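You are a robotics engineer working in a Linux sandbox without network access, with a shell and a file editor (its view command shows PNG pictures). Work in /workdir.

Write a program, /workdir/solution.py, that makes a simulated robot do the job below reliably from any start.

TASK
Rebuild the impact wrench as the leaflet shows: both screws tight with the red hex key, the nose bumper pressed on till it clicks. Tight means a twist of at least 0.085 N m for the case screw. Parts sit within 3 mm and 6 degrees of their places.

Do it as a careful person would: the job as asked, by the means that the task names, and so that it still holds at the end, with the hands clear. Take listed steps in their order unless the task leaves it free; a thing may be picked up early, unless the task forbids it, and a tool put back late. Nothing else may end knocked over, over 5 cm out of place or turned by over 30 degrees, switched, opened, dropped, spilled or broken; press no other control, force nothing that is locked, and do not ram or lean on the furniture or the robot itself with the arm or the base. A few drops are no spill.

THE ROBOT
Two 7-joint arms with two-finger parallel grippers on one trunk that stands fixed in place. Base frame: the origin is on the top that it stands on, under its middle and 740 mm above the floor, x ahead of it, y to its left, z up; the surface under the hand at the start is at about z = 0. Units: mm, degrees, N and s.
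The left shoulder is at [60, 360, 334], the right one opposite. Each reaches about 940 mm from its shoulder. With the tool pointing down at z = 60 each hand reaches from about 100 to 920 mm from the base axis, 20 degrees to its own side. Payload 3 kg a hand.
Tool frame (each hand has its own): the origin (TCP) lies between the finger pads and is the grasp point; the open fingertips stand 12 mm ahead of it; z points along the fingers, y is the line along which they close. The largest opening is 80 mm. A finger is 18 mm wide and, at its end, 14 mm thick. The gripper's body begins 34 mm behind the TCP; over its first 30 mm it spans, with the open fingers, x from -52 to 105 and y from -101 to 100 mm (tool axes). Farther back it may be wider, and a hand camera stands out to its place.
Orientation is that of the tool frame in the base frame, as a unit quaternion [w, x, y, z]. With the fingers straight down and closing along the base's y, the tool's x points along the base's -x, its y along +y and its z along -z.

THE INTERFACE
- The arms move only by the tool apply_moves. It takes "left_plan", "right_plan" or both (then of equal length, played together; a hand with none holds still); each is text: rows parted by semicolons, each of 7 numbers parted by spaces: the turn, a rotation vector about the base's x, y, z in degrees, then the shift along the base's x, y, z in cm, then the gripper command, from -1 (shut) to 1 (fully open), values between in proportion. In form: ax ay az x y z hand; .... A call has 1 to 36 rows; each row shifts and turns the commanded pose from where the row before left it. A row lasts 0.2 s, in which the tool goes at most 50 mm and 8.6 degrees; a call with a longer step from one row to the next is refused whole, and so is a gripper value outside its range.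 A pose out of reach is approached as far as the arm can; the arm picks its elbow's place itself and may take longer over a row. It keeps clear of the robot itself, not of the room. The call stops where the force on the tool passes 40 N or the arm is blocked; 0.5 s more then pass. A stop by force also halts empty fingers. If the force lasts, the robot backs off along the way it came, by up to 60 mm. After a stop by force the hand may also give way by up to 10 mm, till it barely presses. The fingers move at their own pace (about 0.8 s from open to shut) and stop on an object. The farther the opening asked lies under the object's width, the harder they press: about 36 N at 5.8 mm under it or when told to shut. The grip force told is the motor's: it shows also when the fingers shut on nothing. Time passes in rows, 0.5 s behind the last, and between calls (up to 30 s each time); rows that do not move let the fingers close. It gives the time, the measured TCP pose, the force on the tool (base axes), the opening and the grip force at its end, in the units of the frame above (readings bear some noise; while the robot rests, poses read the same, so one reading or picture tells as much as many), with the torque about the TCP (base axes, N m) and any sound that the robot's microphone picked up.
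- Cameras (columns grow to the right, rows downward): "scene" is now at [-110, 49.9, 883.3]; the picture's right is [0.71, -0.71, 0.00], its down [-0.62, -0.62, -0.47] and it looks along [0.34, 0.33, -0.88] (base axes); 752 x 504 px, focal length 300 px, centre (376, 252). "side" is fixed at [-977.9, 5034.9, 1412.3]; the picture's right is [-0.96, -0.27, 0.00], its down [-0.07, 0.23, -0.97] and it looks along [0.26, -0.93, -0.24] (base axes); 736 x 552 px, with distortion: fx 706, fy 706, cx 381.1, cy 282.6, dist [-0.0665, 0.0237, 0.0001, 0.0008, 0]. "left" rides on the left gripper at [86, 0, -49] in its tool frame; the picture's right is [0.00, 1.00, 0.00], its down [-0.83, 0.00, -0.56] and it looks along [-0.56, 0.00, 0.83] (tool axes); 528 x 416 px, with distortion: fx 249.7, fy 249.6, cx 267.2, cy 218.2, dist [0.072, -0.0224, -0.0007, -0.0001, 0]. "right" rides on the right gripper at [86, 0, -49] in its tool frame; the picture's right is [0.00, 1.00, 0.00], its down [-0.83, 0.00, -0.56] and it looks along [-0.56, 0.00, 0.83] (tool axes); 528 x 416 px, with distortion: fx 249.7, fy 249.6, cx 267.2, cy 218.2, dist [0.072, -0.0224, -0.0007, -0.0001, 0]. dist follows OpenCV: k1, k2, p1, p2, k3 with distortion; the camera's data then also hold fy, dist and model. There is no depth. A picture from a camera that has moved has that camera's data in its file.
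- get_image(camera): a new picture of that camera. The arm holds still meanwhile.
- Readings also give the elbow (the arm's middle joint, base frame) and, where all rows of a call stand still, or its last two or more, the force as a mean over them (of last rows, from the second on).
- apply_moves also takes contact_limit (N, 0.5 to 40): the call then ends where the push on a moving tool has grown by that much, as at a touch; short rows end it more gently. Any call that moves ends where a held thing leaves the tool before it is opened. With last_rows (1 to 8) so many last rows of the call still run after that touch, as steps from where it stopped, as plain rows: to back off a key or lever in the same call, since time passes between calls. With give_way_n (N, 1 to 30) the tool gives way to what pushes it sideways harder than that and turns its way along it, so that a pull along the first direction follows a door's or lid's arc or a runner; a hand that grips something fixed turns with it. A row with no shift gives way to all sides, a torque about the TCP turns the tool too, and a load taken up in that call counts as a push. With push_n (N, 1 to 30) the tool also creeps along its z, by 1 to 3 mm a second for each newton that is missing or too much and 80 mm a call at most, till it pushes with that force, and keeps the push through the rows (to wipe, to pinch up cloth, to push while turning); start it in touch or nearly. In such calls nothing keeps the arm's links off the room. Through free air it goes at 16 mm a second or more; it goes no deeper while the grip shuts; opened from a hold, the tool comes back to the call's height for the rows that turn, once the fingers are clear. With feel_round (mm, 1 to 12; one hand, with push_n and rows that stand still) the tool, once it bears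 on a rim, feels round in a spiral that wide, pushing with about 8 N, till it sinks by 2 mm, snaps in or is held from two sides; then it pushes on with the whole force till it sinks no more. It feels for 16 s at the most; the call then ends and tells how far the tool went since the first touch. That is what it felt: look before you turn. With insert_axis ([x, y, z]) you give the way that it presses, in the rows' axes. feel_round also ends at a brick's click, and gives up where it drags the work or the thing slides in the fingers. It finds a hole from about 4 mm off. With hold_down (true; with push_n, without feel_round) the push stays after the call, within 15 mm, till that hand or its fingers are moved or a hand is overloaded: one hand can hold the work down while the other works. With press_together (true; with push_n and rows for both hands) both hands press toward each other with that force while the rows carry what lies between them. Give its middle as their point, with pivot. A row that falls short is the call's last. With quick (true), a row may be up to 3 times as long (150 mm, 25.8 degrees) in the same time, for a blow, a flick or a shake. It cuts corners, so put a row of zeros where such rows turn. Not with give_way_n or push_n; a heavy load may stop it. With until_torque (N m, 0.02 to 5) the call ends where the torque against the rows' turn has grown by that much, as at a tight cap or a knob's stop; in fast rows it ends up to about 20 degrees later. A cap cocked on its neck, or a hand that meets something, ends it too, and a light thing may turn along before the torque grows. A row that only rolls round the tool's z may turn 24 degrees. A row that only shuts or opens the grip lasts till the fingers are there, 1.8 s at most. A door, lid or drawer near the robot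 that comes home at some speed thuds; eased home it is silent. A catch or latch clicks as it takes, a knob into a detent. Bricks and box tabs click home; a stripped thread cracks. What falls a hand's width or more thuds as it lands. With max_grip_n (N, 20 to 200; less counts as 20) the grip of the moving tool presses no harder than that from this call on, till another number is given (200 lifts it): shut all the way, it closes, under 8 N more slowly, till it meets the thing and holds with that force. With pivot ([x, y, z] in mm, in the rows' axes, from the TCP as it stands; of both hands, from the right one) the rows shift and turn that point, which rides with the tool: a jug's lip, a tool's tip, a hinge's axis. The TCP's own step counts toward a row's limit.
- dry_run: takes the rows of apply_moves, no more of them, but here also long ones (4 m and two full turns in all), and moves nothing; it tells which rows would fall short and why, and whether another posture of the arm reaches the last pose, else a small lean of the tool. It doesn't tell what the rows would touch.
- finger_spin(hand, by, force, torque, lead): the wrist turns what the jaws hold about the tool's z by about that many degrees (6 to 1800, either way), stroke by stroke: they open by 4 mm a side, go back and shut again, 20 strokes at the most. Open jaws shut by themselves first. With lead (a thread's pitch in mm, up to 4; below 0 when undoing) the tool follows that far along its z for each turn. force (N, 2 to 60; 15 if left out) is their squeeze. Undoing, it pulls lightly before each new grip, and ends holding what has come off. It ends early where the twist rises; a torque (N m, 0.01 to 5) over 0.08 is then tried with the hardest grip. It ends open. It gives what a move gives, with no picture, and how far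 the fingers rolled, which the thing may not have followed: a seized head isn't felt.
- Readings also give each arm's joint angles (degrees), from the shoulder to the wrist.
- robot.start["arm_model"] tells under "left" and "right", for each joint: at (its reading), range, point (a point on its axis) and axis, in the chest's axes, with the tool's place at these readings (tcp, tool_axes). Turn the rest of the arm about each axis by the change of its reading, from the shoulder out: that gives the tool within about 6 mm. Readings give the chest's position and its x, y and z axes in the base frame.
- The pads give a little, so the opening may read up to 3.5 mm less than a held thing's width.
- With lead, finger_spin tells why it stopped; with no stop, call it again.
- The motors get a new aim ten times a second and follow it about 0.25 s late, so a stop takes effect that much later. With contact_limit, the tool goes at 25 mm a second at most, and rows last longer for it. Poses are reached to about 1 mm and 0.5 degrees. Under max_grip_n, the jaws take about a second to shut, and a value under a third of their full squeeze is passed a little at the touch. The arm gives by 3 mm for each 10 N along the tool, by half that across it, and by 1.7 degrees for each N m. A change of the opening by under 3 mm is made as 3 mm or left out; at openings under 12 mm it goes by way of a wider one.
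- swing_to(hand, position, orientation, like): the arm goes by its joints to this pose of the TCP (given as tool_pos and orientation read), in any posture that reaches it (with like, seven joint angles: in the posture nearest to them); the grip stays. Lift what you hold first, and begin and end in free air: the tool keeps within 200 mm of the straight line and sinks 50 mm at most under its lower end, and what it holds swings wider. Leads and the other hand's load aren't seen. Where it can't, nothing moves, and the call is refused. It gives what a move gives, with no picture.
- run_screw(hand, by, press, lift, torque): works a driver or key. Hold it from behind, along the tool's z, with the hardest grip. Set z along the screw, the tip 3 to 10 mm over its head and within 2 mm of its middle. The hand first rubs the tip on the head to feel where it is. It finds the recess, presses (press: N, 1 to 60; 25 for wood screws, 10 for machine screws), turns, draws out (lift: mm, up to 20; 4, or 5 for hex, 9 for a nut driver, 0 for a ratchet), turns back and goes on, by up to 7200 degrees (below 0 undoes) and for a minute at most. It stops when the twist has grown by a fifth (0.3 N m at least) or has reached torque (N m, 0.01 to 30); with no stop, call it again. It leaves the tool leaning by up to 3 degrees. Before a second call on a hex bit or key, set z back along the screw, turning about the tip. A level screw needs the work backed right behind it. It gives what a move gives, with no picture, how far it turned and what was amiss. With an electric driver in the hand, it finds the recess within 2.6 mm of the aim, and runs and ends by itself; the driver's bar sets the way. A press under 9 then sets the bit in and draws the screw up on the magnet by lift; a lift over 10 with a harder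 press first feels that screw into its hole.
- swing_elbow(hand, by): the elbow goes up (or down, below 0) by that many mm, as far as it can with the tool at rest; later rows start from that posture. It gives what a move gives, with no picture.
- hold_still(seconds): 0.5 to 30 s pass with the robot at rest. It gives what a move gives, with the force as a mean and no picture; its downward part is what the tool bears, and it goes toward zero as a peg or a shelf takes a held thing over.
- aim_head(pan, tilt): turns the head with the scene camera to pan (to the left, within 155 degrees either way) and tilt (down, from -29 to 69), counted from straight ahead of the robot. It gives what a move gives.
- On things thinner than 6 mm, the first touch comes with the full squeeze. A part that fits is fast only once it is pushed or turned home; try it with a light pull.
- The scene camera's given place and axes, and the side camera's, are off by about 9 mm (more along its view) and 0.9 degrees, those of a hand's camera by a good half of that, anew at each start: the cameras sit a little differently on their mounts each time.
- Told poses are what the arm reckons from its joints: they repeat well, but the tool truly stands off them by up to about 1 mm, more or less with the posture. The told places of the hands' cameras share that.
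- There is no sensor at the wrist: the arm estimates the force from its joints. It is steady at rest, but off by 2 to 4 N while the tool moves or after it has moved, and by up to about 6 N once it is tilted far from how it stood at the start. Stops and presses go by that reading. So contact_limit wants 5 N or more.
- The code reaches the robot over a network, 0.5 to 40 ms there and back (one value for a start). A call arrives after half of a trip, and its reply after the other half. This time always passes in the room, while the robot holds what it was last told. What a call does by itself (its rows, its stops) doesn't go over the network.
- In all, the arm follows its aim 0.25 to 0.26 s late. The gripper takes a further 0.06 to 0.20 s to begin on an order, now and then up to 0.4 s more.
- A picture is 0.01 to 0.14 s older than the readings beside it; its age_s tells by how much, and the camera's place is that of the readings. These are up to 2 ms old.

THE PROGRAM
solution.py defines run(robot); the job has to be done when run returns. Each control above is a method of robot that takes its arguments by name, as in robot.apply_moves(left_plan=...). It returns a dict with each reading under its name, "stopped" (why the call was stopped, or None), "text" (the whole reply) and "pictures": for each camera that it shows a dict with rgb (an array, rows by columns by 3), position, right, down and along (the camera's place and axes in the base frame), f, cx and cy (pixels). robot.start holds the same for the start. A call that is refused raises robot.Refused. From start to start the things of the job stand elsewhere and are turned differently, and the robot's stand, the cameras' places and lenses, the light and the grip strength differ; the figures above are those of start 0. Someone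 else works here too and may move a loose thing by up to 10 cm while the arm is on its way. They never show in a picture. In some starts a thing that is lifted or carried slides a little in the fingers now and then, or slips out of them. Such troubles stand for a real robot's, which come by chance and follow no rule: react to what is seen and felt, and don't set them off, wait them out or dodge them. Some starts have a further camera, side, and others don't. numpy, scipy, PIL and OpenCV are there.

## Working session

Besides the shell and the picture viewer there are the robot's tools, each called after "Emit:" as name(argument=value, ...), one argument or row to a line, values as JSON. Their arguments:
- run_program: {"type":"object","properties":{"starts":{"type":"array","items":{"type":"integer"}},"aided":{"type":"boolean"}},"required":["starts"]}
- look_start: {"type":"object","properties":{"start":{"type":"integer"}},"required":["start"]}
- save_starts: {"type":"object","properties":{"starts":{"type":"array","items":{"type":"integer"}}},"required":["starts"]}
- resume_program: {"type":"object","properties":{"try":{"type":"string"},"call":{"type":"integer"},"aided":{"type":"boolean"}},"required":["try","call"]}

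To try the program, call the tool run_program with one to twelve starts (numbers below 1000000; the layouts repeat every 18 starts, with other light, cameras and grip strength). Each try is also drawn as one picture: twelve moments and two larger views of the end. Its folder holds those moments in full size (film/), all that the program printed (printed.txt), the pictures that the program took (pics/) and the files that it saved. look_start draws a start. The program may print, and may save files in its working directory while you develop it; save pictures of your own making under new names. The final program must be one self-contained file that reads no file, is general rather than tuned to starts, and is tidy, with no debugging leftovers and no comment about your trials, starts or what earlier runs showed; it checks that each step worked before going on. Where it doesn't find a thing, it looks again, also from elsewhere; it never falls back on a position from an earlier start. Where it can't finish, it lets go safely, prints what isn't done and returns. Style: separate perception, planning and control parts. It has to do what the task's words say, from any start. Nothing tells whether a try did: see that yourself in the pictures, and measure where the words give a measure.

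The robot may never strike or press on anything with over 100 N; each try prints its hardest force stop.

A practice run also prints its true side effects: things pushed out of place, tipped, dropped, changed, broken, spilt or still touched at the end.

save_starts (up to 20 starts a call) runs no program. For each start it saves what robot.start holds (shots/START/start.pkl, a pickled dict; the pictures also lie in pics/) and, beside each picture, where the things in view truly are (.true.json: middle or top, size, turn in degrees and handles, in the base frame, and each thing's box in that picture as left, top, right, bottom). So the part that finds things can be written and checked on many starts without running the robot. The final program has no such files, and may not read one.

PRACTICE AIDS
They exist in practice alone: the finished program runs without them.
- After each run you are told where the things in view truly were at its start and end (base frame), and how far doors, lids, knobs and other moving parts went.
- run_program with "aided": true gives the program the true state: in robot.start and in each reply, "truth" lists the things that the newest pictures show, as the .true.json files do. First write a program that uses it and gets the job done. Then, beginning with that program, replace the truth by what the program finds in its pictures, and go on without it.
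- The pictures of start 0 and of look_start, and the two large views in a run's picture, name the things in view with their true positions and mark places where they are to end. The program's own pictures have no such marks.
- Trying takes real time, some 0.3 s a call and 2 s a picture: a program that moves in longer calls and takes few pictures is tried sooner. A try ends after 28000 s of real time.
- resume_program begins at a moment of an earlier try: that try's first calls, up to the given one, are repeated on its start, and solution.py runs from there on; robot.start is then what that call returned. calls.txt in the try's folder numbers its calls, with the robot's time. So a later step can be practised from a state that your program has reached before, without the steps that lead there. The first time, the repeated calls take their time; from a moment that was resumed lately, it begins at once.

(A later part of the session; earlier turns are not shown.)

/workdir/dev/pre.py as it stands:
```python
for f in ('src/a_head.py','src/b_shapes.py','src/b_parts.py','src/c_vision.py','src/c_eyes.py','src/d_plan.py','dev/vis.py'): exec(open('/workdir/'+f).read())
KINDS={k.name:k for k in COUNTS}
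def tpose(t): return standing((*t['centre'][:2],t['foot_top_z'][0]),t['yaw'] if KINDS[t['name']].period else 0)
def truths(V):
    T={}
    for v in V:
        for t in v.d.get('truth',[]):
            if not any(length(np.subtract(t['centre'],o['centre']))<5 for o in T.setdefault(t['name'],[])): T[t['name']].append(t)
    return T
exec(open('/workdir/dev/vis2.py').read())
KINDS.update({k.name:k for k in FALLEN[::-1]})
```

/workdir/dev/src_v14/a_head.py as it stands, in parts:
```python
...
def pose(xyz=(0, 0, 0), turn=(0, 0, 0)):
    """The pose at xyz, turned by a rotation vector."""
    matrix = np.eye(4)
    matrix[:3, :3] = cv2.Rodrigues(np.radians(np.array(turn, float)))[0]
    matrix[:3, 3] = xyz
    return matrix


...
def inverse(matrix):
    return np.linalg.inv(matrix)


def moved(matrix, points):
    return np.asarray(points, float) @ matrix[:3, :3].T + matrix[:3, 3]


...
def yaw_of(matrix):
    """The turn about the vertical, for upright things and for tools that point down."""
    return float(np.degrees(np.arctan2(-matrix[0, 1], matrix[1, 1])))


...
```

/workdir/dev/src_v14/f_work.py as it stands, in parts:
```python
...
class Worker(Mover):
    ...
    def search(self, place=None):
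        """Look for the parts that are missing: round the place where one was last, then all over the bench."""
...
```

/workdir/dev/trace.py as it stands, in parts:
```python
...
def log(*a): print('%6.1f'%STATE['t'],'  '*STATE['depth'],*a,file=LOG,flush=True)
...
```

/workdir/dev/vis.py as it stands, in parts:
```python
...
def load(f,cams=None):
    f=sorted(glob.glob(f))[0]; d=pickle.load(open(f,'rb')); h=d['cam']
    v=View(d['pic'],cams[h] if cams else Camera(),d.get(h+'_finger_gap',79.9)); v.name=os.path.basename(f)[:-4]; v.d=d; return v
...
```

```bash
cd /workdir && cat > dev/kl2.sh <<'EOF'
#!/bin/bash
grep -e "run_s" -e "> tighten" -e REGRIP -e " grip m" -e "< line_up" -e "> grasp key" -e "< aim" /workdir/runs/$1*/log.txt | awk -v a=${2:-0} -v b=${3:-99999} '$1>=a && $1<=b' | sed -e "s/{'by.*15}//; s/  */ /g; s/F \[[^]]*\]//; s/the fingers rolled//; s/stops so far.*//; s/gap 15.0//; s/stopped: the//; s/\[ /[/" | cut -c1-110 | awk '/< aim/{aim=$0; next} / grip m/{g=g " | " substr($0,index($0,"m0")); next} /run_s/{print "   " g; g=""; print "   " aim; print; next} {print}'
EOF
bash dev/kl2.sh 067_start156 900 1900
```

```text
   
   
 906.0 #513 run_s l <283.3 44.1 247.3 y82.6 t0.6>   turned: 221.0
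 910.8 REGRIP m0.67 [-0.5 0.1 0.4 0.1 0.4 0.3] 
    | m0.68 [0.3 -0.1 -0.5 -0.1 -0. -0. ]  | m0.65 [0.2 -0.1 -0.3 -0.1 -0.2 -0. ] 
    917.0 < aim <284.4 41.1 251.6 y120.4 t0.5>
 962.8 #533 run_s l <283.3 44.0 240.9 y-158.6 t1.6>   turned: 128.0 |  twist has grown
 967.8 REGRIP m0.72 [1.3 -0.2 -1.9 -0.3 0.1 -0.7] 
    | m0.70 [0.2 -0.2 -0.2 -0.1 -0.1 0.3]  | m0.67 [-0. -0.1 -0.1 -0. -0.4 0.1] 
    974.5 < aim <283.7 42.4 249.9 y120.7 t0.3>
1035.7 #553 run_s l <284.7 43.3 240.7 y-54.3 t2.5>   turned: 0.0 |  twist has grown
1040.7 REGRIP m0.69 [-1.9 0.1 -1.2 -0.1 -5.2 -0.6] 
    | m0.69 [0.8 -0. 0.5 0.1 2.5 -0.2]  | m0.57 [0.9 -0. 0.2 0.2 2.3 -0.3] 
   1049.2 < aim <284.3 41.4 249.3 y150.1 t2.2>
1112.9 #573 run_s l <287.8 36.8 238.1 y-5.5 t1.9>   turned: 0.0 |  bit has found no recess
1117.9 REGRIP m0.63 [1.6 0. 0.1 0.2 3.2 0. ] 
    | m0.67 [0.2 -0.1 -0. -0.1 0.3 0. ]  | m0.70 [0.1 -0.1 0. -0.1 0.4 0.2] 
   1126.8 < aim <284.6 42.2 249.2 y-150.4 t0.9>
1190.6 #593 run_s l <283.5 43.8 243.8 y-59.2 t2.1>   turned: 0.0 |  bit has found no recess
1195.4 REGRIP m0.68 [-1.8 0. -0.5 -0.1 -3.4 -0.4] 
    | m0.68 [0.8 -0.1 0.5 0. 2.6 -0. ]  | m0.59 [1.5 -0. -0.2 0.2 2.8 -0. ] 
   1204.1 < aim <284.0 41.6 248.7 y150.3 t1.8>
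1226.7 #613 run_s l <288.2 35.8 238.2 y-49.7 t2.4>   turned: 0.0 |  twist has grown
1231.8 REGRIP m0.66 [2.3 0. -1.3 0.4 2.9 0.3] 
    | m0.66 [0.4 -0. 0.5 -0.1 1.4 -0. ]  | m0.58 [0.3 -0. 0.4 -0. 0.8 -0.1] 
   1241.0 < aim <283.3 42.4 248.0 y150.2 t0.9>
1268.4 #633 run_s l <285.6 41.8 240.1 y-55.0 t2.3>   turned: 4.0 |  twist has grown
1273.2 REGRIP m0.70 [-2. -0.1 0.9 -0.4 -2.1 -0.1] 
    | m0.70 [0.7 -0.1 0.4 0.1 2.2 -0.1]  | m0.58 [0.9 -0. 0.3 0.2 2.3 -0.2] 
   1282.0 < aim <284.5 41.6 249.0 y150.1 t1.5>
1345.5 #653 run_s l <285.8 36.6 237.6 y-29.1 t2.8>   turned: 0.0 |  bit has found no recess
1350.5 REGRIP m0.66 [1.1 0. 0. 0.2 2.6 -0. ] 
    | m0.65 [-0.7 -0.1 0.3 -0.2 -0.5 0. ]  | m0.57 [-0.1 -0.1 0.2 -0.1 -0.6 -0.1] 
   1358.6 < aim <284.0 41.5 249.0 y-179.5 t1.8>
1404.4 #673 run_s l <289.9 40.7 233.4 y174.6 t1.3>   turned: 221.0 |  bit has slid off the head
1409.6 REGRIP m0.67 [0.9 -0.1 0.6 -0.1 3.4 0.3] 
    | m0.68 [0.6 -0.2 -0.4 -0.2 -0.2 0.9]  | m0.63 [0.2 -0.1 -0.4 -0.1 -0.8 0.6] 
   1415.5 < aim <283.7 42.3 249.0 y121.2 t1.3>
1479.0 #693 run_s l <285.2 44.4 243.3 y-4.4 t2.5>   turned: 0.0 |  bit has found no recess
1483.8 REGRIP m0.60 [-0.6 0.1 -0.5 0.1 -1.7 -0.2] 
    | m0.69 [0. -0.1 0. -0.2 -0.1 0.1]  | m0.71 [0.2 -0.1 -0. -0.1 0.2 0. ] 
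   1493.6 < aim <284.6 42.1 248.8 y-150.2 t0.6>
1563.9 #713 run_s l <290.9 44.8 243.5 y89.4 t0.8>   turned: 91.0
1568.7 REGRIP m0.72 [-0.2 -0.3 1.3 0.1 2.7 0.4] 
    | m0.69 [0.8 0.1 -0.8 0.1 -0.3 0.9]  | m0.63 [0.9 0. -1. -0.1 -0.5 0.6] 
   1574.3 < aim <283.5 41.9 249.2 y120.9 t2.7>
1638.0 #733 run_s l <281.4 45.7 242.7 y-28.1 t3.4>   turned: 0.0 |  bit has found no recess
1643.1 REGRIP m0.72 [0.9 0.1 -0.9 -0.3 0.3 0.1] 
    | m0.60 [0.2 -0.1 -0.2 0. -0.1 -0.2]  | m0.68 [-0.2 -0. -0.2 -0. 0.1 -0.2] 
   1651.3 < aim <284.0 41.8 249.2 y-179.6 t3.5>
1690.1 #753 run_s l <276.7 44.8 230.0 y-35.2 t3.5>   turned: 0.0 |  bit has slid off the head
1695.3 REGRIP m0.63 [-0. -0.1 -0.1 0.2 0.4 -0. ] 
    | m0.57 [0.8 0. -0.7 0.2 -0.3 0.1]  | m0.59 [0. 0. -0.3 -0. -0.1 -0.2] 
   1703.6 < aim <283.7 41.9 249.0 y-179.5 t3.7>
1740.8 #773 run_s l <276.2 41.6 228.9 y-35.1 t3.5>   turned: 0.0 |  bit has slid off the head
1746.0 REGRIP m0.65 [-0.1 -0. 0.1 -0. 0.1 -0. ] 
    | m0.59 [0.4 -0. -0.2 0.2 -0.2 -0.2]  | m0.64 [-0.2 0. -0.1 0. 0. -0.2] 
   1754.2 < aim <284.2 41.8 249.3 y-179.7 t3.9>
1818.7 #794 run_s l <280.3 44.6 236.5 y-48.6 t3.7>   turned: 0.0 |  bit has found no recess
1824.4 REGRIP m0.67 [-2.7 0.1 -1.2 -0.1 -6.1 -0.8] 
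    | m0.68 [1.1 0. 0.1 0.1 2.9 -0.1]  | m0.59 [1. -0. 0.2 0.1 3.2 -0.1] 
   1834.8 < aim <285.4 40.6 248.7 y150.2 t0.9>
1854.6 #814 run_s l <287.0 38.2 236.3 y5.3 t3.9>   turned: 0.0 |  twist has grown
1859.6 REGRIP m0.63 [1.7 0.1 -0.5 0.1 3.1 0. ] 
1896.0 REGRIP m0.69 [0.2 0. -0.4 -0. -0. -0.1] 
```

```bash
cd /workdir && cat src/c_vision.py | sed -n 1,300p
```

```text
# =============================================================================
# Perception
# =============================================================================

MOUNT = pose((86, 0, -49.3), (0, -34.23, 0)) @ pose(turn=(0, 0, 90))
BENCH = np.array([(0, -560), (760, 680)])


def nudged(where, values):
    """A pose shifted by the first three values, and turned about its origin by the other three."""
    matrix = pose(where[:3, 3] + values[:3], values[3:6])
    matrix[:3, :3] = matrix[:3, :3] @ where[:3, :3]
    return matrix


class Camera:
    """What has been learnt of a hand's camera: how it sits off its mount, and how it shows the bench's wood."""

    def __init__(self):
        self.offset = np.zeros(6)
        self.wood = None


class View:
    """One picture of a hand's camera, with its lens and the pose of the hand."""

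    def __init__(self, picture, source, gap):
        self.source, self.gap = source, gap
        axes = np.array([picture["right"], picture["down"], picture["along"]], float).T
        self.told = pose(picture["position"], Rotation.from_matrix(axes).as_rotvec(degrees=True))
        self.tool = self.told @ inverse(MOUNT)
        self.screens = [(fingers_shape(gap), self.tool)]
        self.focal = np.array([picture["f"], picture.get("fy", picture["f"])], float)
        self.centre = np.array([picture["cx"], picture["cy"]], float)
        self.dist = np.array(picture.get("dist", np.zeros(5)), float)
        self.rgb = np.asarray(picture["rgb"], np.float32)
        self.size = np.array(self.rgb.shape[1::-1])
        slopes = [ndimage.gaussian_filter(self.rgb, (0.8, 0.8, 0), order=order) for order in ((0, 1, 0), (1, 0, 0))]
        self.slopes = np.concatenate(slopes, 2)
        self.painted = {}

    @property
    def camera(self):
        return self.camera_at(self.source.offset)

    def camera_at(self, offset):
        return self.told @ pose(offset[:3], offset[3:6])

    @cached_property
    def colours(self):
        """Each pixel's redness, yellowness and lightness against the wood of the bench."""
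        logs = np.log(cv2.GaussianBlur(self.rgb, (0, 0), 0.7) + 4)
        colours = np.dstack([logs[..., 0] - logs[..., 1], logs[..., 1] - logs[..., 2], logs[..., 1]])
        if self.source.wood is None:
            pixels = self.project(lattice(range(150, 500, 10), range(-450, 550, 10), [0]))
            self.source.wood = np.median(sample(colours, pixels[self.inside(pixels)]), 0)
        colours = colours - self.source.wood
        wooden = length(colours[..., :2]) < 0.05
        return colours - (0, 0, np.median(colours[wooden, 2]) if wooden.mean() > 0.03 else 0)

    @cached_property
    def clear(self):
        """One for the pixels that show something other than the fingers."""
        mask = np.ones(self.rgb.shape[:2], np.uint8)
        for shape, where in self.screens:
            for solid in shape.solids:
                hull = cv2.convexHull(self.project(moved(where, solid.corners())).astype(np.int32))
                cv2.fillConvexPoly(mask, hull, 0)
        return cv2.erode(mask, np.ones((7, 7)), borderValue=0)

    def cells(self, points):
        """The rows and columns at which points show, or the nearest on the picture's border."""
        return tuple(np.moveaxis(np.clip(self.project(points) + 0.5, 0, self.size - 1).astype(int), -1, 0)[::-1])

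    def shows(self, points):
        return self.clear[self.cells(points)] > 0

    def likeness(self, paint, points):
        """How like a paint the picture is where points show, and whether they do show."""
        if paint not in self.painted:
            self.painted[paint] = (paint.likeness(self.colours) * self.clear).astype(np.float32)
        cells = self.cells(points)
        return self.painted[paint][cells], self.clear[cells]

    def pixels(self, points):
        """Where points, given in the camera's frame, show in the picture."""
        depth = np.maximum(points[..., 2], 1.0)
        x, y = points[..., 0] / depth, points[..., 1] / depth
        k1, k2, p1, p2, k3 = self.dist
        r2 = np.minimum(x * x + y * y, 2.5)
        swell = 1 + r2 * (k1 + r2 * (k2 + r2 * k3))
        bent = [x * swell + 2 * p1 * x * y + p2 * (r2 + 2 * x * x), y * swell + p1 * (r2 + 2 * y * y) + 2 * p2 * x * y]
        return np.stack(bent, -1) * self.focal + self.centre

    def project(self, points):
        return self.pixels(moved(inverse(self.camera), points))

    def inside(self, pixels, margin=4):
        return np.all((pixels >= margin) & (pixels < self.size - margin), -1)

    def trusted(self, old, new):
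        """A pose as this view has measured it, but at its old distance if the view is too flat to tell that."""
        ray = new[:3, 3] - self.camera[:3, 3]
        level = ray * (1, 1, 0) / length(ray[:2])
        doubt = np.clip((np.degrees(np.arctan2(length(ray[:2]), -ray[2])) - 52) / 12, 0, 1)
        return shifted(new, doubt * ((old - new)[:3, 3] @ level) * level)

    def contrast(self, pixels, normals):
        """How fast the colour changes across edges at these pixels."""
        slopes = sample(self.slopes, pixels)
        return length(slopes[..., :3] * normals[..., :1] + slopes[..., 3:] * normals[..., 1:])


def steady(views):
    """The last of a camera's views, with only the edges that stay put: those of the fingers and of what they hold."""
    view = copy(views[-1])
    view.slopes = np.median([each.slopes for each in views], 0)
    return view


def sample(image, pixels):
    """The picture's values at pixels that need not be whole."""
    x = np.clip(pixels[..., 0], 0, image.shape[1] - 1.001)
    y = np.clip(pixels[..., 1], 0, image.shape[0] - 1.001)
    i, j = y.astype(int), x.astype(int)
    u, v = (x - j).astype(np.float32), (y - i).astype(np.float32)
    if image.ndim == 3:
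        u, v = u[..., None], v[..., None]
    upper, lower = (image[row, j] * (1 - u) + image[row, j + 1] * u for row in (i, i + 1))
    return upper * (1 - v) + lower * v


@dataclass
class Sighting:
    """A shape in a view. place(values) is its pose in the camera's frame; screens may hide it."""
    view: View
    shape: Shape
    place: object
    screens: list = field(default_factory=list)

    def edges(self, values):
        """The visible edge points in the shape's frame, with their pixels and normals."""
        place = self.place(values)
        points, tangents = self.shape.edges(inverse(place)[:3, 3])
        ahead = moved(place, points)
        pixels = self.view.pixels(ahead)
        run = self.view.pixels(moved(place, points + 0.1 * tangents)) - pixels
        keep = self.view.inside(pixels) & (ahead[:, 2] > 20)
        keep &= length(run) > 0.03 * self.view.focal[0] / np.maximum(ahead[:, 2], 20)
        for screen, where in self.screens:
            into = inverse(where) @ self.view.camera
            keep &= ~screen.hides(moved(into, ahead), into[:3, 3])
        normals = run[keep, ::-1] * (1, -1) / length(run[keep])[:, None]
        return points[keep], pixels[keep], normals


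def nearest_edges(view, pixels, normals, reach):
    """For each pixel, how far along its normal the picture has an edge, and a weight for that edge."""
    steps = np.arange(-reach - 1, reach + 1.01, 0.5)
    across = pixels[:, None] + steps[:, None] * normals[:, None]
    aside = normals[:, None, ::-1] * (0.7, -0.7)
    strength = (view.contrast(across + aside, normals[:, None]) + view.contrast(across - aside, normals[:, None])) / 2
    left, middle, right = strength[:, :-2], strength[:, 1:-1], strength[:, 2:]
    merit = np.where((middle >= left) & (middle > right), middle, 0) * np.exp(-(steps[1:-1] / reach) ** 2)
    rows, best = np.arange(len(pixels)), merit.argmax(1)
    a, b, c = left[rows, best], middle[rows, best], right[rows, best]
    offsets = steps[1:-1][best] + 0.25 * (a - c) / np.minimum(a - 2 * b + c, -1e-6)
    found = merit[rows, best] > 0
    return np.where(found, offsets, 0), found * b * b / (b * b + 25)


@dataclass
class Fit:
    values: np.ndarray
    match: float
    count: int

    @property
    def support(self):
        """How many more of the edge points lie on edges than would by chance."""
        return (self.match - 0.2) * self.count


def fit_edges(sightings, start, sigmas, prior=None, reaches=(3, 2, 1.5, 1.5)):
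    """Adjust the values till the shapes' edges lie on the pictures' edges, within sigmas of the prior."""
    values = np.array(start, float)
    prior = values.copy() if prior is None else np.array(prior, float)
    stiffness = np.diag(1 / np.square(np.array(sigmas, float)))
    for reach in reaches:
        rows, offsets, weights = [], [], []
        for sighting in sightings:
            points, pixels, normals = sighting.edges(values)
            beside = [sighting.view.pixels(moved(sighting.place(values + 0.01 * unit), points))
                      for unit in np.eye(len(values))]
            rows.append((((np.array(beside) - pixels) * normals).sum(-1) / 0.01).T)
            offset, weight = nearest_edges(sighting.view, pixels, normals, reach)
            offsets.append(offset)
            weights.append(weight)
        rows, offsets, weights = np.concatenate(rows), np.concatenate(offsets), np.concatenate(weights)
        step = np.zeros(len(values))
        for _ in range(4):
            trust = weights / (1 + ((offsets - rows @ step) / (0.35 * reach)) ** 2) / 2.0
            normal = rows.T @ (rows * trust[:, None]) + stiffness
            step = np.linalg.solve(normal, rows.T @ (trust * offsets) + stiffness @ (prior - values))
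        values += step
    agree = weights * np.exp(-((offsets - rows @ step) / 1.0) ** 2)
    return Fit(values, float(agree.mean()) if len(agree) else 0.0, len(agree))


def best_overlay(sighting, starts, shifts, liking=1.0):
    """Of all the starting values, each with all the shifts, the one that puts the edges on the most contrast."""
    view, best, most = sighting.view, np.array(starts[0], float), 0
    for values in np.array(starts, float):
        points, _, normals = (column[::2] for column in sighting.edges(values))
        place = sighting.place(values)
        axes = np.array([sighting.place(values + unit)[:3, 3] - place[:3, 3] for unit in np.eye(6)[:3]])
        pixels = view.pixels(moved(place, points) + (shifts @ axes)[:, None])
        contrast = np.minimum(view.contrast(pixels, normals), 12) * view.inside(pixels, 0)
        merits = liking * contrast.sum(1) / (len(points) + 10)
        if merits.max() > most:
            best, most = np.r_[values[:3] + shifts[merits.argmax()], values[3:]], merits.max()
    return best


def paint_share(views, paint, points):
    """How like a paint the pictures are, on the whole, at each set of points. Also how much of each set shows."""
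    total = shown = 0
    for view in views:
        likeness, shows = view.likeness(paint, points)
        total, shown = total + likeness, shown + shows
    seen = shown > 0
    return (total / np.maximum(shown, 1)).sum(-1) / np.maximum(seen.sum(-1), 1), seen.mean(-1)


def colour_match(views, shape, spots, yaw):
    """How well the pictures' colours agree with a shape that stands at each of the spots, from 0 to 1."""
    match, turn = 0, standing((0, 0, 0), yaw)
    for patch in shape.patches:
        inside, seen = paint_share(views, patch.paint, spots[:, None] + moved(turn, patch.inside))
        outside, _ = paint_share(views, patch.paint, spots[:, None] + moved(turn, patch.outside))
        match += (inside - outside) * np.minimum(1, 1.5 * seen) / len(shape.patches)
    return match


def likely_poses(views, shape, level, count, area=BENCH):
    """The upright poses on a level at which the pictures' colours are most like a shape's."""
    spots = lattice(*(np.arange(low, high, shape.step) for low, high in area.T), [level])
    first = shape.patches[0]
    spots = spots[paint_share(views, first.paint, spots[:, None] + first.inside[:1])[0] > 0.25]
    if not len(spots):
        return []
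    matches = np.array([colour_match(views, shape, spots, yaw) for yaw in shape.yaws])
    yaws, matches = np.array(shape.yaws)[matches.argmax(0)], matches.max(0)
    poses = []
    while len(poses) < count and matches.max() > 0.2:
        best = matches.argmax()
        poses.append(standing(spots[best], yaws[best]))
        matches[length(spots - spots[best]) < max(15, 0.8 * shape.reach)] = 0
    return poses


def square(half, step):
    """Level shifts that cover a square."""
    ticks = np.arange(-half, half + 0.01, step)
    return lattice(ticks, ticks, [0])


def measure(view, shape, guess, screens, span, turns=(0,), rise=0.01, tilt=0.01, by_colour=False):
    """The pose near a guess at which a shape fits a picture best, and how well its edges match there.

    It is looked for within span sideways, at each of the turns; rise and tilt tell how far else it may be off.
    Turns that go all round are tried a sector at a time.
    """
    def liking(shifts, turn):
        colours = by_colour and colour_match([view], shape, guess[:3, 3] + shifts, yaw_of(guess) + turn)
        return 0.3 + np.maximum(0, colours)

    shifts, spin, fits = square(span, max(0.8, span / 10)), 5 if len(shape.turns) > 1 else 0.01, []
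    sectors = [list(some) for _, some in groupby(turns, lambda turn: np.ptp(turns) > 180 and round(turn / 45))]
    screens = view.screens + screens
    for look, some in product(shape.looks, sectors):
        sighting = Sighting(view, look, lambda values: inverse(view.camera) @ nudged(guess, values), screens)
        start = best_overlay(sighting, [(0, 0, 0, 0, 0, turn) for turn in some], shifts, liking(shifts, np.mean(some)))
        fits.append(fit_edges([sighting], start, (span, span, rise, tilt, tilt, spin), np.r_[np.zeros(5), start[5]]))
    fit = max(fits, key=lambda fit: fit.support * liking(fit.values[None, :3], fit.values[5]))
    return nudged(guess, fit.values), fit.match * min(1, fit.count / 25)


def judge(views, shape, guess, screens, span, turns):
    """The pose near a guess at which a shape stands, and how sure that is by edges and colours, from 0 to 1."""
    top = moved(guess, shape.patches[0].inside)
    showing = sorted(views, key=lambda view: length(view.camera[:3, 3] - top[0]) + 500 * (1 - view.shows(top).mean()))
    fits = [measure(view, shape, guess, screens, span, turns, by_colour=True) for view in showing[:2] if shape.curves]
    where, match = max(fits, key=lambda fit: fit[1], default=(guess, 0.6))
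    return where, match * colour_match(views, shape, where[None, :3, 3], yaw_of(where))[0]
```

```bash
cd /workdir && cat > dev/rs6.py <<'EOF'
exec(open('/workdir/src/a_head.py').read())
import glob,pickle,re,sys
np.set_printoptions(precision=1,suppress=True,linewidth=170)
def tool(d,s):
    w,x,y,z=d[s+'_orientation']; return pose(d[s+'_tool_pos'],Rotation.from_quat([x,y,z,w]).as_rotvec(degrees=True))
out=[]
for run in sorted(glob.glob('/workdir/runs/05[45]_*')+glob.glob('/workdir/runs/067_*')):
    L=open(run+'/log.txt').read().split('\n'); pk={int(f.split('/')[-1][:4]):f for f in glob.glob(run+'/*.pkl')}; grasp=0
    for l in L:
        if '> grasp key' in l: grasp+=1
        m=re.search(r'#(\d+) run_s (\w) <(\S+) (\S+) (\S+) ',l)
        if not m: continue
        n=int(m[1]); nx=min([k for k in pk if k>n],default=None); pv=max(k for k in pk if k<n)
        if nx is None or nx>n+6: continue
        d=pickle.load(open(pk[nx],'rb')); p=pickle.load(open(pk[pv],'rb')); s='left' if m[2]=='l' else 'right'
        if s not in d['held']: continue
        end=tool(d,s); end[:3,3]=[float(m[i]) for i in (3,4,5)]
        y0=round(d['fixtures']['JIG'][1,3]/50)*50; sc=np.array([285,y0+41*np.sign(tool(p,s)[1,3]-y0),136.])
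        t=re.search(r'turned: (\S+)',l); why=l.split('stopped: ')[1][:32] if 'stopped: ' in l else ''
        out.append(dict(run=run[-12:],n=n,grasp=grasp,s=s,end=end,aim=tool(p,s),grip=d['held'][s][1],sc=sc,turned=float(t[1]) if t else -1,why=why,pk=pk[pv],nx=pk[nx]))
pickle.dump(out,open('/workdir/dev/rs6.pkl','wb'))
EOF
python3 dev/rs6.py; cat > dev/rs7.py <<'EOF'
exec(open('/workdir/src/a_head.py').read())
import pickle,sys
np.set_printoptions(precision=1,suppress=True,linewidth=170)
O=pickle.load(open('/workdir/dev/rs6.pkl','rb')); print(len(O))
last=None
for o in O:
    if not any(a in o['run'] for a in sys.argv[1:]): continue
    if last!=(o['run'],o['grasp']): print('--',o['run'],o['grasp'],o['s']); last=(o['run'],o['grasp'])
    est=inverse(o['grip'])[:3,3]
    sc=o['sc'].copy(); sc[2]=(o['end']@inverse(o['grip']))[2,3]
    true=moved(inverse(o['end']),sc)
    print(o['n'],'yaw%4.0f'%yaw_of(o['aim']),'est %5.1f %5.1f %5.1f'%tuple(est),' screw-in-tool %5.1f %5.1f'%tuple(true[:2]),'endyaw%4.0f'%yaw_of(o['end']),'z%.1f'%o['end'][2,3],'%4.0f'%o['turned'],o['why'][4:28])
EOF
python3 dev/rs7.py 067_start15{0,1,2,3,4,6,7}
```

```text
379
-- 067_start150 1 left
406 yaw 121 est  -2.0  -0.5 109.8  screw-in-tool   0.6   2.9 endyaw -59 z251.5    0 bit has found no recess
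426 yaw 150 est  -1.4  -0.1 109.6  screw-in-tool  -0.2  -0.6 endyaw  82 z251.8  260 
446 yaw 120 est  -0.6  -0.3 109.2  screw-in-tool   1.9  -0.1 endyaw  85 z250.3  411 
466 yaw 120 est   0.6  -0.3 108.9  screw-in-tool   2.2  -0.5 endyaw  84 z247.0  674 
487 yaw 121 est   0.9  -0.3 108.1  screw-in-tool   1.6   0.2 endyaw-103 z240.1   35 twist has grown
508 yaw 120 est   1.7  -0.1 107.8  screw-in-tool   1.9   0.0 endyaw-112 z239.6   36 twist has grown
528 yaw 122 est   1.1  -0.2 107.6  screw-in-tool   2.7  -0.5 endyaw 129 z249.8  351 
548 yaw 121 est   2.1  -0.4 107.2  screw-in-tool   4.9  -0.3 endyaw 129 z247.3  293 
568 yaw 121 est   3.4  -0.5 106.8  screw-in-tool   6.2  -1.0 endyaw 123 z246.2  394 
588 yaw 121 est   5.4  -0.4 106.6  screw-in-tool   6.0  -0.5 endyaw-114 z238.5    4 twist has grown
608 yaw 121 est   5.8  -0.7 106.1  screw-in-tool   5.9   0.0 endyaw -62 z238.7    0 twist has grown
-- 067_start151 1 left
409 yaw 120 est  -1.0   0.1 110.6  screw-in-tool   0.9  -0.7 endyaw  87 z253.1  442 
429 yaw 120 est  -0.6   0.1 110.0  screw-in-tool   1.1  -0.9 endyaw  87 z249.5  171 
449 yaw 120 est  -0.0  -0.0 109.6  screw-in-tool   0.9  -0.6 endyaw 121 z247.1  461 
469 yaw 120 est   0.4  -0.0 108.3  screw-in-tool   0.7   0.4 endyaw -28 z240.2   21 twist has grown
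489 yaw-179 est  -1.4   0.3 108.5  screw-in-tool   1.3   0.5 endyaw -35 z240.4    5 twist has grown
509 yaw-179 est   0.6   0.1 108.1  screw-in-tool   1.4  -0.1 endyaw 127 z249.9  141 
529 yaw 121 est   0.7  -0.1 107.8  screw-in-tool   2.1  -0.9 endyaw 129 z248.2  294 
549 yaw 121 est   1.5  -0.3 107.3  screw-in-tool   4.8  -0.3 endyaw 129 z248.7  534 
569 yaw 121 est   3.6  -0.3 106.3  screw-in-tool   4.6  -0.2 endyaw-100 z237.9  254 twist has grown
589 yaw 122 est   4.3  -0.2 106.1  screw-in-tool   3.7  -0.2 endyaw 131 z237.7    3 twist has grown
-- 067_start152 1 left
421 yaw -90 est  -1.7   0.4 110.2  screw-in-tool  -0.6  -0.9 endyaw  91 z251.7  341 
441 yaw 119 est  -1.2  -0.4 109.6  screw-in-tool   0.6  -1.0 endyaw  89 z249.4  541 
461 yaw 120 est   0.0  -0.4 109.3  screw-in-tool   3.2  -0.2 endyaw  91 z247.6  301 
481 yaw 120 est   1.8  -0.2 108.9  screw-in-tool   2.4   0.2 endyaw -28 z241.0    5 twist has grown
501 yaw -90 est   1.5   0.2 109.0  screw-in-tool   2.6  -0.2 endyaw -97 z241.0    0 twist has grown
521 yaw 122 est   2.2  -0.2 108.9  screw-in-tool   3.9  -0.7 endyaw  92 z249.5  754 
541 yaw 121 est   2.9  -0.2 108.6  screw-in-tool   5.6   0.1 endyaw  83 z250.1  481 
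561 yaw 121 est   3.9  -0.1 108.4  screw-in-tool   3.9  -0.2 endyaw 130 z240.6  108 twist has grown
581 yaw 121 est   3.8  -0.1 108.3  screw-in-tool   4.1  -0.3 endyaw   7 z240.6    5 twist has grown
-- 067_start153 2 left
464 yaw 120 est   1.9   0.2 110.3  screw-in-tool  -2.5  -0.5 endyaw -68 z253.5    0 bit has found no recess
484 yaw 150 est   2.7  -0.1 110.1  screw-in-tool  -1.9   7.6 endyaw -65 z237.4    0 bit has slid off the hea
504 yaw 180 est   2.3  -0.6 110.3  screw-in-tool   4.5  -1.4 endyaw 128 z251.2  476 
524 yaw 119 est   3.5  -0.0 109.8  screw-in-tool   6.3  -0.9 endyaw 131 z249.7  383 
544 yaw 119 est   4.4  -0.1 109.9  screw-in-tool   6.9  -1.1 endyaw 124 z249.6  101 
565 yaw 119 est   6.0  -0.3 109.5  screw-in-tool   6.9  -0.4 endyaw 133 z248.4  101 
585 yaw 118 est   7.0  -0.2 109.2  screw-in-tool   8.7  -0.9 endyaw 134 z248.1   71 
605 yaw 119 est   7.3  -0.5 108.8  screw-in-tool   8.8  -0.9 endyaw 171 z240.9  107 twist has grown
625 yaw 118 est   7.9  -0.5 108.8  screw-in-tool   4.5   1.3 endyaw-102 z244.6    0 bit has found no recess
645 yaw 119 est   8.2  -0.3 108.8  screw-in-tool   5.2  -0.2 endyaw -98 z244.4    0 bit has found no recess
665 yaw 118 est   9.6  -0.2 108.4  screw-in-tool   7.0  -3.8 endyaw -64 z246.6    0 bit has found no recess
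685 yaw 179 est  11.1  -0.0 108.0  screw-in-tool   0.0   0.8 endyaw -36 z235.9    0 bit has slid off the hea
705 yaw-151 est  10.5  -0.4 108.2  screw-in-tool   5.7   2.0 endyaw -92 z244.4    0 bit has found no recess
725 yaw 118 est  13.5  -0.3 107.1  screw-in-tool  -0.5  -3.4 endyaw -57 z173.9    0 ouch within 4 cm
745 yaw-151 est  12.3  -0.0 107.7  screw-in-tool  14.1  -0.2 endyaw-134 z239.7    4 twist has grown
-- 067_start153 3 left
792 yaw 149 est   3.7  -0.0 110.7  screw-in-tool   6.6  -0.2 endyaw 132 z251.1  698 
812 yaw 120 est   5.4  -0.2 110.1  screw-in-tool   6.6  -0.8 endyaw  82 z249.5  272 
833 yaw 120 est   6.1  -0.2 109.6  screw-in-tool   7.2   0.1 endyaw 178 z241.2  177 twist has grown
853 yaw 120 est   7.2  -0.1 108.6  screw-in-tool   7.4   0.1 endyaw -73 z240.9    4 twist has grown
-- 067_start154 2 left
451 yaw 179 est   2.0  -0.2 110.8  screw-in-tool  -5.6   2.6 endyaw -36 z238.5    0 bit has slid off the hea
471 yaw -89 est   3.1   0.1 110.7  screw-in-tool   1.5   2.4 endyaw -31 z250.8    0 bit has found no recess
491 yaw   0 est   4.0  -0.2 110.3  screw-in-tool   4.2  -1.0 endyaw-158 z246.7  156 bit has left its recess
511 yaw 122 est  -4.1  -0.9 113.0  screw-in-tool   4.6   6.9 endyaw 130 z245.9  659 
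531 yaw 121 est  -3.7  -0.3 113.6  screw-in-tool  -0.1  -1.1 endyaw 123 z245.7  264 urns freely and follows 
551 yaw 121 est  -7.1   0.1 114.0  screw-in-tool  -7.3   0.7 endyaw 120 z179.9    0 ouch within 4 cm
571 yaw 120 est  -6.6  -0.3 114.0  screw-in-tool   3.3 -10.4 endyaw-171 z176.8    0 bit has slid off the hea
591 yaw 120 est  -6.7  -0.4 114.1  screw-in-tool  -6.8   0.3 endyaw 120 z180.4    0 ouch within 4 cm
611 yaw 121 est  -6.2  -0.4 114.0  screw-in-tool -41.8  -4.6 endyaw 166 z191.7  100 bit has left its recess
-- 067_start154 4 left
791 yaw 180 est  -2.1   0.0 111.0  screw-in-tool   3.4  -0.3 endyaw -77 z250.0    0 bit has found no recess
812 yaw -89 est  -1.3   0.7 110.5  screw-in-tool  -0.6   1.5 endyaw  -7 z248.3  394 bit has found no recess
832 yaw -59 est -10.1   0.0 113.1  screw-in-tool  -5.6   8.4 endyaw-124 z239.4    0 bit has found no recess
852 yaw -90 est -12.1  -0.2 112.5  screw-in-tool -15.1   3.9 endyaw-113 z257.1    0 bit has found no recess
872 yaw -90 est  -1.4   0.7 109.3  screw-in-tool  -6.4  -0.1 endyaw -97 z250.3    0 bit has found no recess
892 yaw -61 est   1.4  -0.2 108.9  screw-in-tool   3.3  -0.3 endyaw 118 z247.6  393 
912 yaw 120 est   1.5   0.5 108.7  screw-in-tool   2.6   0.4 endyaw-141 z240.5  287 twist has grown
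932 yaw -30 est  -6.6   0.1 111.4  screw-in-tool  -2.8   5.5 endyaw -93 z238.2    0 bit has found no recess
952 yaw -89 est -11.5  -0.4 112.6  screw-in-tool -12.2   4.2 endyaw-112 z255.6    0 bit has found no recess
972 yaw -30 est  -5.3  -0.2 111.0  screw-in-tool  -7.4  -1.1 endyaw -32 z233.9    0 bit has slid off the hea
992 yaw -31 est  -7.4  -0.2 111.8  screw-in-tool  -3.1  11.3 endyaw -91 z177.6    0 twist has grown
1012 yaw -90 est -10.7  -0.3 112.8  screw-in-tool  22.4   6.7 endyaw 117 z262.5   51 
1032 yaw 121 est  -8.1  -0.6 112.2  screw-in-tool  -9.0  -0.4 endyaw 120 z177.1    0 ouch within 4 cm
1053 yaw 121 est  -8.4  -0.6 112.3  screw-in-tool  -8.9  -0.8 endyaw 121 z177.5    0 ouch within 4 cm
-- 067_start154 5 right
1244 yaw  64 est  -1.6   0.7 110.9  screw-in-tool   0.3  -0.2 endyaw  30 z242.7    5 twist has grown
1264 yaw  -1 est  -0.2   0.2 110.5  screw-in-tool   0.2   0.6 endyaw 146 z242.8    5 twist has grown
1284 yaw  -1 est  -0.2   0.0 110.4  screw-in-tool   0.7   1.0 endyaw -79 z254.7  522 
1305 yaw -61 est  -0.0  -0.3 110.3  screw-in-tool   4.7   2.5 endyaw 122 z248.5    0 bit has found no recess
1325 yaw -30 est   0.3   0.1 110.0  screw-in-tool  -1.0   1.0 endyaw -80 z249.9  241 
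1345 yaw -60 est  -0.8   0.0 109.8  screw-in-tool   0.9  -3.3 endyaw -80 z253.0  141 
1365 yaw -60 est  -1.5  -0.1 109.5  screw-in-tool   1.9   3.1 endyaw 154 z246.1    0 bit has found no recess
1385 yaw  -0 est  -2.3   0.1 109.1  screw-in-tool   1.2   0.3 endyaw -75 z247.2  221 
1405 yaw -61 est   1.0  -0.3 108.2  screw-in-tool   1.6   0.4 endyaw  65 z240.3   20 twist has grown
1426 yaw -30 est   1.0   0.1 108.2  screw-in-tool  -1.7   2.0 endyaw-177 z239.8    5 twist has grown
-- 067_start156 1 left
432 yaw 120 est  -1.7  -0.2 110.6  screw-in-tool   0.3  -0.4 endyaw 121 z252.9  111 
452 yaw 121 est  -1.4  -0.7 110.2  screw-in-tool   1.6   0.5 endyaw 128 z252.1  584 
472 yaw 121 est  -3.4  -0.0 110.2  screw-in-tool   1.7  -0.6 endyaw  90 z248.9  251 
492 yaw 120 est  -1.8  -0.1 109.9  screw-in-tool   2.4   0.1 endyaw  80 z248.4  201 
513 yaw 120 est  -1.3  -0.0 110.5  screw-in-tool   2.6  -1.1 endyaw  83 z247.3  221 
533 yaw 121 est  -0.1  -0.2 110.6  screw-in-tool   2.3   0.8 endyaw-159 z240.9  128 twist has grown
553 yaw 121 est   0.7  -0.0 108.9  screw-in-tool   2.5  -0.3 endyaw -54 z240.7    0 twist has grown
573 yaw 150 est  -4.9  -0.0 108.2  screw-in-tool   6.5   5.5 endyaw  -6 z238.1    0 bit has found no recess
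593 yaw-149 est  -1.7   0.1 108.2  screw-in-tool   0.8  -0.2 endyaw -59 z243.8    0 bit has found no recess
613 yaw 151 est  -3.7  -0.1 107.6  screw-in-tool  10.0   2.9 endyaw -50 z238.2    0 twist has grown
633 yaw 150 est  -0.9  -0.4 107.0  screw-in-tool   3.9  -0.3 endyaw -55 z240.1    4 twist has grown
653 yaw 150 est  -3.6  -0.1 107.9  screw-in-tool   7.6   5.6 endyaw -29 z237.6    0 bit has found no recess
673 yaw-180 est  -3.9  -0.1 107.9  screw-in-tool  -4.6  -2.0 endyaw 175 z233.4  221 bit has slid off the hea
693 yaw 121 est   2.8  -0.0 108.0  screw-in-tool   4.5  -2.7 endyaw  -4 z243.3    0 bit has found no recess
713 yaw-149 est   1.0   0.0 107.8  screw-in-tool   5.4   5.8 endyaw  89 z243.5   91 
733 yaw 121 est   5.1  -0.4 108.1  screw-in-tool   1.1  -1.6 endyaw -28 z242.7    0 bit has found no recess
753 yaw-180 est   6.4   0.0 108.0  screw-in-tool  -2.3   3.2 endyaw -35 z230.0    0 bit has slid off the hea
773 yaw-179 est   6.9  -0.3 107.8  screw-in-tool  -1.0   5.9 endyaw -35 z228.9    0 bit has slid off the hea
794 yaw-180 est   6.9  -0.4 108.1  screw-in-tool   1.1   1.6 endyaw -49 z236.5    0 bit has found no recess
814 yaw 150 est  -0.1  -0.1 107.7  screw-in-tool   8.0   6.3 endyaw   6 z236.3    0 twist has grown
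-- 067_start156 2 left
933 yaw 121 est   1.2   1.0 110.5  screw-in-tool  -4.1  -3.6 endyaw -34 z245.5    0 bit has found no recess
953 yaw 180 est   1.6  -0.2 110.7  screw-in-tool  -8.8   2.8 endyaw -35 z233.7    0 bit has slid off the hea
973 yaw-180 est   0.6  -0.2 110.8  screw-in-tool  -7.5   0.1 endyaw -40 z233.4    0 bit has found no recess
993 yaw-179 est  -5.0  -0.0 111.2  screw-in-tool  -8.5  -0.1 endyaw-180 z179.8    0 ouch within 4 cm
1013 yaw 121 est   1.1  -0.1 112.7  screw-in-tool  -6.5  -3.2 endyaw  -4 z233.8    0 bit has slid off the hea
1033 yaw-150 est   0.4   0.2 108.9  screw-in-tool  -2.0   0.4 endyaw  -8 z239.0    0 bit has found no recess
1053 yaw-150 est   4.9  -0.0 109.7  screw-in-tool   6.1   0.6 endyaw-178 z241.2    5 twist has grown
-- 067_start156 3 left
1098 yaw 121 est  -0.7   1.3 110.5  screw-in-tool  -4.0   2.8 endyaw -18 z245.9    0 bit has found no recess
1118 yaw-180 est  -0.1   2.4 110.3  screw-in-tool   1.2   3.0 endyaw-176 z242.4   -1 force on the tool passed
1138 yaw 120 est  -0.7   2.5 110.5  screw-in-tool   1.3   3.2 endyaw 174 z242.4   20 twist has grown
1158 yaw 120 est  -1.3   2.5 110.2  screw-in-tool  -0.1   3.1 endyaw-133 z242.2   19 twist has grown
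1178 yaw 121 est  -0.3   2.2 110.9  screw-in-tool  -2.5   8.6 endyaw-119 z251.6    0 bit has found no recess
1198 yaw 121 est  -0.3   2.1 110.8  screw-in-tool   2.0   2.6 endyaw 124 z253.0  534 
1218 yaw 122 est  -0.6   2.4 110.8  screw-in-tool   1.5   2.9 endyaw 126 z253.3  282 
1238 yaw 122 est  -0.6   2.3 110.6  screw-in-tool   0.7   3.1 endyaw 131 z249.3  544 
1258 yaw 122 est  -0.6   2.4 110.7  screw-in-tool  -1.1   1.6 endyaw -69 z242.4    4 twist has grown
1278 yaw 150 est  -1.7   2.4 110.6  screw-in-tool  -0.8   1.9 endyaw -73 z242.5    5 twist has grown
-- 067_start157 2 left
441 yaw 120 est  -3.2  -0.9 110.4  screw-in-tool  -1.4  -0.7 endyaw 130 z252.7  525 
461 yaw 120 est  -1.9  -0.3 109.7  screw-in-tool  -0.5  -0.3 endyaw 124 z250.0  111 
481 yaw 120 est  -1.5  -0.2 109.6  screw-in-tool   1.2  -0.1 endyaw 127 z249.2  293 
501 yaw 120 est  -0.5  -0.1 109.6  screw-in-tool   0.7   0.1 endyaw-178 z241.6  145 twist has grown
521 yaw 120 est   0.8   0.1 109.3  screw-in-tool   1.0   0.1 endyaw -68 z241.4    0 twist has grown
541 yaw -60 est   1.4  -0.1 109.1  screw-in-tool   4.7  -0.4 endyaw  90 z253.5  594 
561 yaw-180 est   2.1  -0.0 109.2  screw-in-tool   2.7  -0.8 endyaw 116 z248.7  151 
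581 yaw 150 est   2.3  -0.4 109.1  screw-in-tool   4.1   0.1 endyaw 113 z247.6   40 
601 yaw 150 est   2.8  -0.2 108.9  screw-in-tool   3.6  -0.4 endyaw 113 z247.4   41 
621 yaw 150 est   1.1  -0.4 109.2  screw-in-tool   3.6   0.0 endyaw 177 z240.8  111 twist has grown
641 yaw 150 est   3.2  -0.3 108.5  screw-in-tool   4.0   0.4 endyaw -70 z240.6    5 twist has grown
```

```bash
cd /workdir && cat > dev/t67.py <<'EOF'
exec(open('/workdir/dev/pre.py').read())
import glob,pickle,sys
from PIL import Image
rows=[]
for run,ns in (('067_start154',(809,816,819,822,829)),('067_start156',(550,557,560,563,570))):
    row=[]
    for n in ns:
        f=min(glob.glob('runs/%s/*.pkl'%run),key=lambda f:abs(int(f.split('/')[-1][:4])-n)); d=pickle.load(open(f,'rb')); print(f)
        row.append(np.array(Image.fromarray(d['pic']['rgb'][130:416,205:330]).resize((250,572),Image.BICUBIC)))
    rows.append(np.concatenate(row,1))
Image.fromarray(np.concatenate(rows,0)).save('m.png')
EOF
python3 dev/t67.py
```

```text
runs/067_start154/0809_aim_key.pkl
runs/067_start154/0817_draw_out_key.pkl
runs/067_start154/0820_draw_out_key.pkl
runs/067_start154/0823_draw_out_key.pkl
runs/067_start154/0828_aim_key.pkl
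runs/067_start156/0549_aim_key.pkl
runs/067_start156/0558_draw_out_key.pkl
runs/067_start156/0561_draw_out_key.pkl
runs/067_start156/0564_draw_out_key.pkl
runs/067_start156/0569_aim_key.pkl
```

View /workdir/m.png

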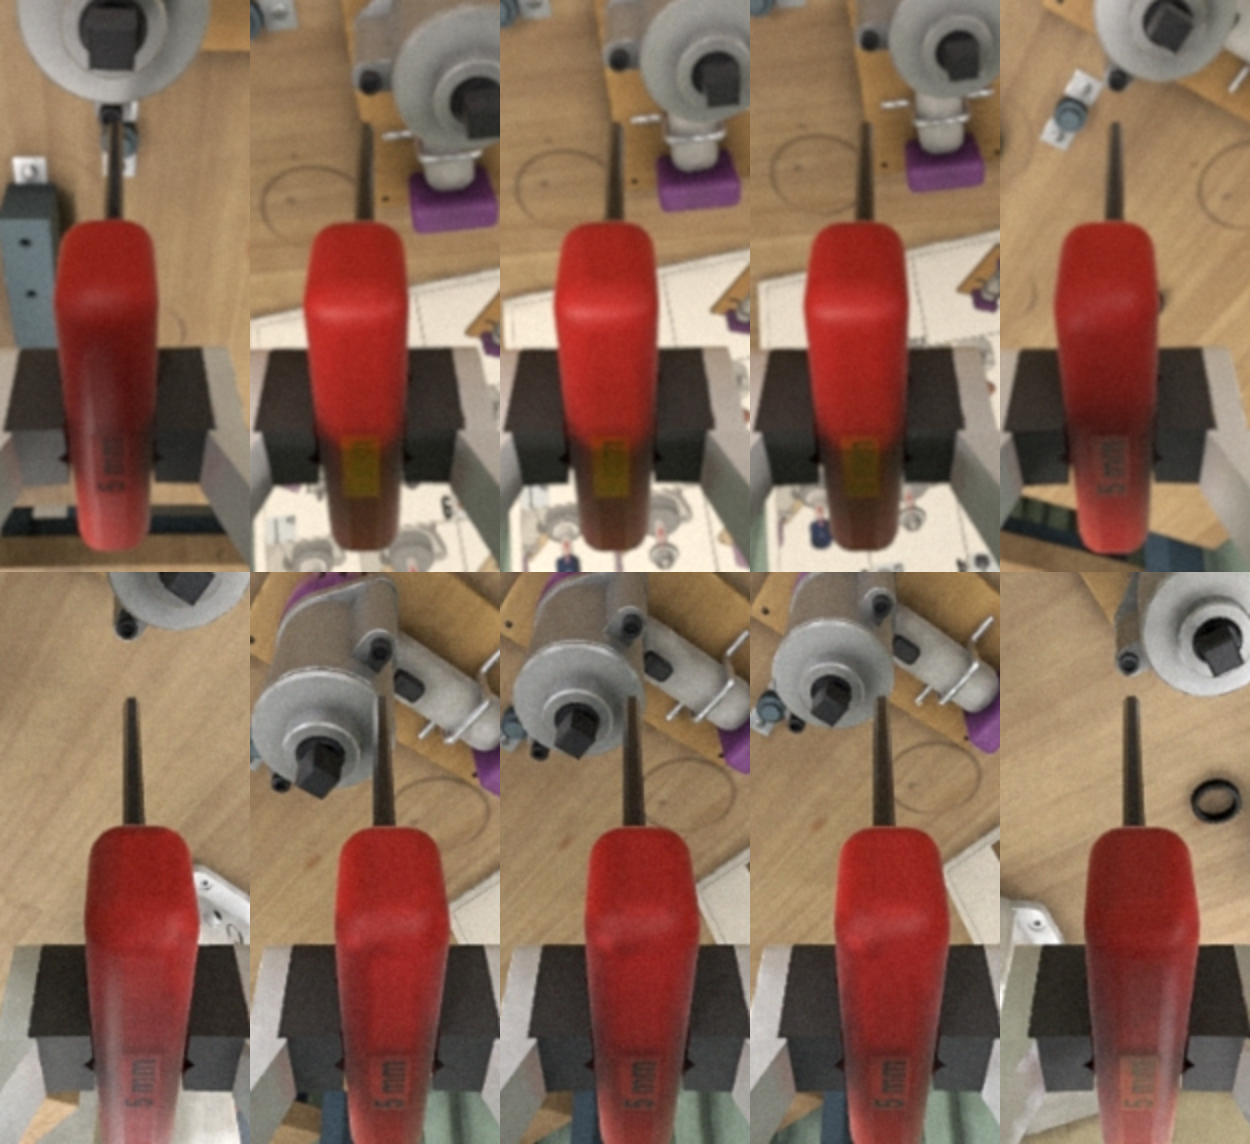

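```bash
cd /workdir && cat dev/vis.py dev/vis2.py | head -70; nproc
```

```text
import pickle,glob,json,time,os,sys
def load(f,cams=None):
    f=sorted(glob.glob(f))[0]; d=pickle.load(open(f,'rb')); h=d['cam']
    v=View(d['pic'],cams[h] if cams else Camera(),d.get(h+'_finger_gap',79.9)); v.name=os.path.basename(f)[:-4]; v.d=d; return v
def overlay(items,out='/workdir/m.png',sc=4,cols=3,pad=12,cell=None):
    """items: (view, [pixel arrays], label)"""
    ims=[]
    for v,pxs,label in items:
        P=np.concatenate(pxs) if len(pxs) and sum(map(len,pxs)) else np.array([[0,0],v.size-1.])
        lo=np.clip(P.min(0)-pad,0,v.size-20).astype(int); hi=np.clip(P.max(0)+pad,lo+20,v.size).astype(int)
        k=sc if cell is None else cell/max(hi-lo)
        im=v.rgb[lo[1]:hi[1],lo[0]:hi[0],::-1]; im=(255*(im/255)**0.75).astype(np.uint8)
        im=cv2.resize(im,None,fx=k,fy=k,interpolation=cv2.INTER_CUBIC)
        for j,px in enumerate(pxs):
            for p in (px-lo+0.5)*k-0.5: cv2.circle(im,tuple(int(c) for c in np.round(p*8)),8,[(0,0,255),(0,255,0),(255,255,0),(255,0,255)][j%4],-1,cv2.LINE_AA,3)
        if v.size[0]==528: im=np.ascontiguousarray(im[::-1,::-1])
        cv2.putText(im,label,(3,14),0,.45,(0,255,255)); ims.append(im)
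    H=max(i.shape[0] for i in ims);W=max(i.shape[1] for i in ims); cols=min(cols,len(ims))
    M=np.zeros((H*((len(ims)+cols-1)//cols),W*cols,3),np.uint8)
    for k,i in enumerate(ims): M[(k//cols)*H:(k//cols)*H+i.shape[0],(k%cols)*W:(k%cols)*W+i.shape[1]]=i
    cv2.imwrite(out,M)
def drawn(v,shape,where,screens=()):
    pts,px,n=Sighting(v,shape,lambda x:inverse(v.camera)@where,v.screens[:1]+list(screens)).edges([]); o,w=nearest_edges(v,px,n,1.5); g=(w>.4)&(abs(o)<.8); return [px[~g],px[g]]
np.set_printoptions(precision=2,suppress=True,linewidth=170)
RUNS=sorted(glob.glob('/workdir/runs/021_*'))+['/workdir/runs/022_start28']+sorted(glob.glob('/workdir/runs/024_*'))
def scene(f):
    """view, eyes with bench as logged"""
    E=Eyes(None,Bench()); v=load(f,E.cameras); d=v.d
    for s,(o,w) in d['cams'].items(): E.cameras[s].offset=o; E.cameras[s].wood=w
    E.bench.fixtures={globals()[n]:p for n,p in d['fixtures'].items()}; E.bench.things=[Thing(KINDS[n],p,f) for n,p,f in d['things']]
    class H: side=d['cam']; load=None; gap=v.gap; pose=v.tool
    if H.side in d['held']: n,g,p=d['held'][H.side]; H.load=Load(Thing(KINDS[n],p),inverse(g))
    E.look=lambda h:v
    return v,E,H
def full(v): return np.array([[12,12],[515,403.]])
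ST0=pickle.load(open(sorted(glob.glob('/workdir/shots/*/start.pkl'))[0],'rb'))
class FH:
    def __init__(s,side,q): s.side=side; s.kinematics=Kinematics(ST0['arm_model'][side],ST0['chest position']); s.planner=ArmPlanner(s.kinematics); s.joints=np.array(q,float)
def planner_at(f):
    v,E,H=scene(f); return Planner({s:FH(s,v.d[s+'_joint angles']) for s in OTHER},E.bench),E.bench,v,H
2
```

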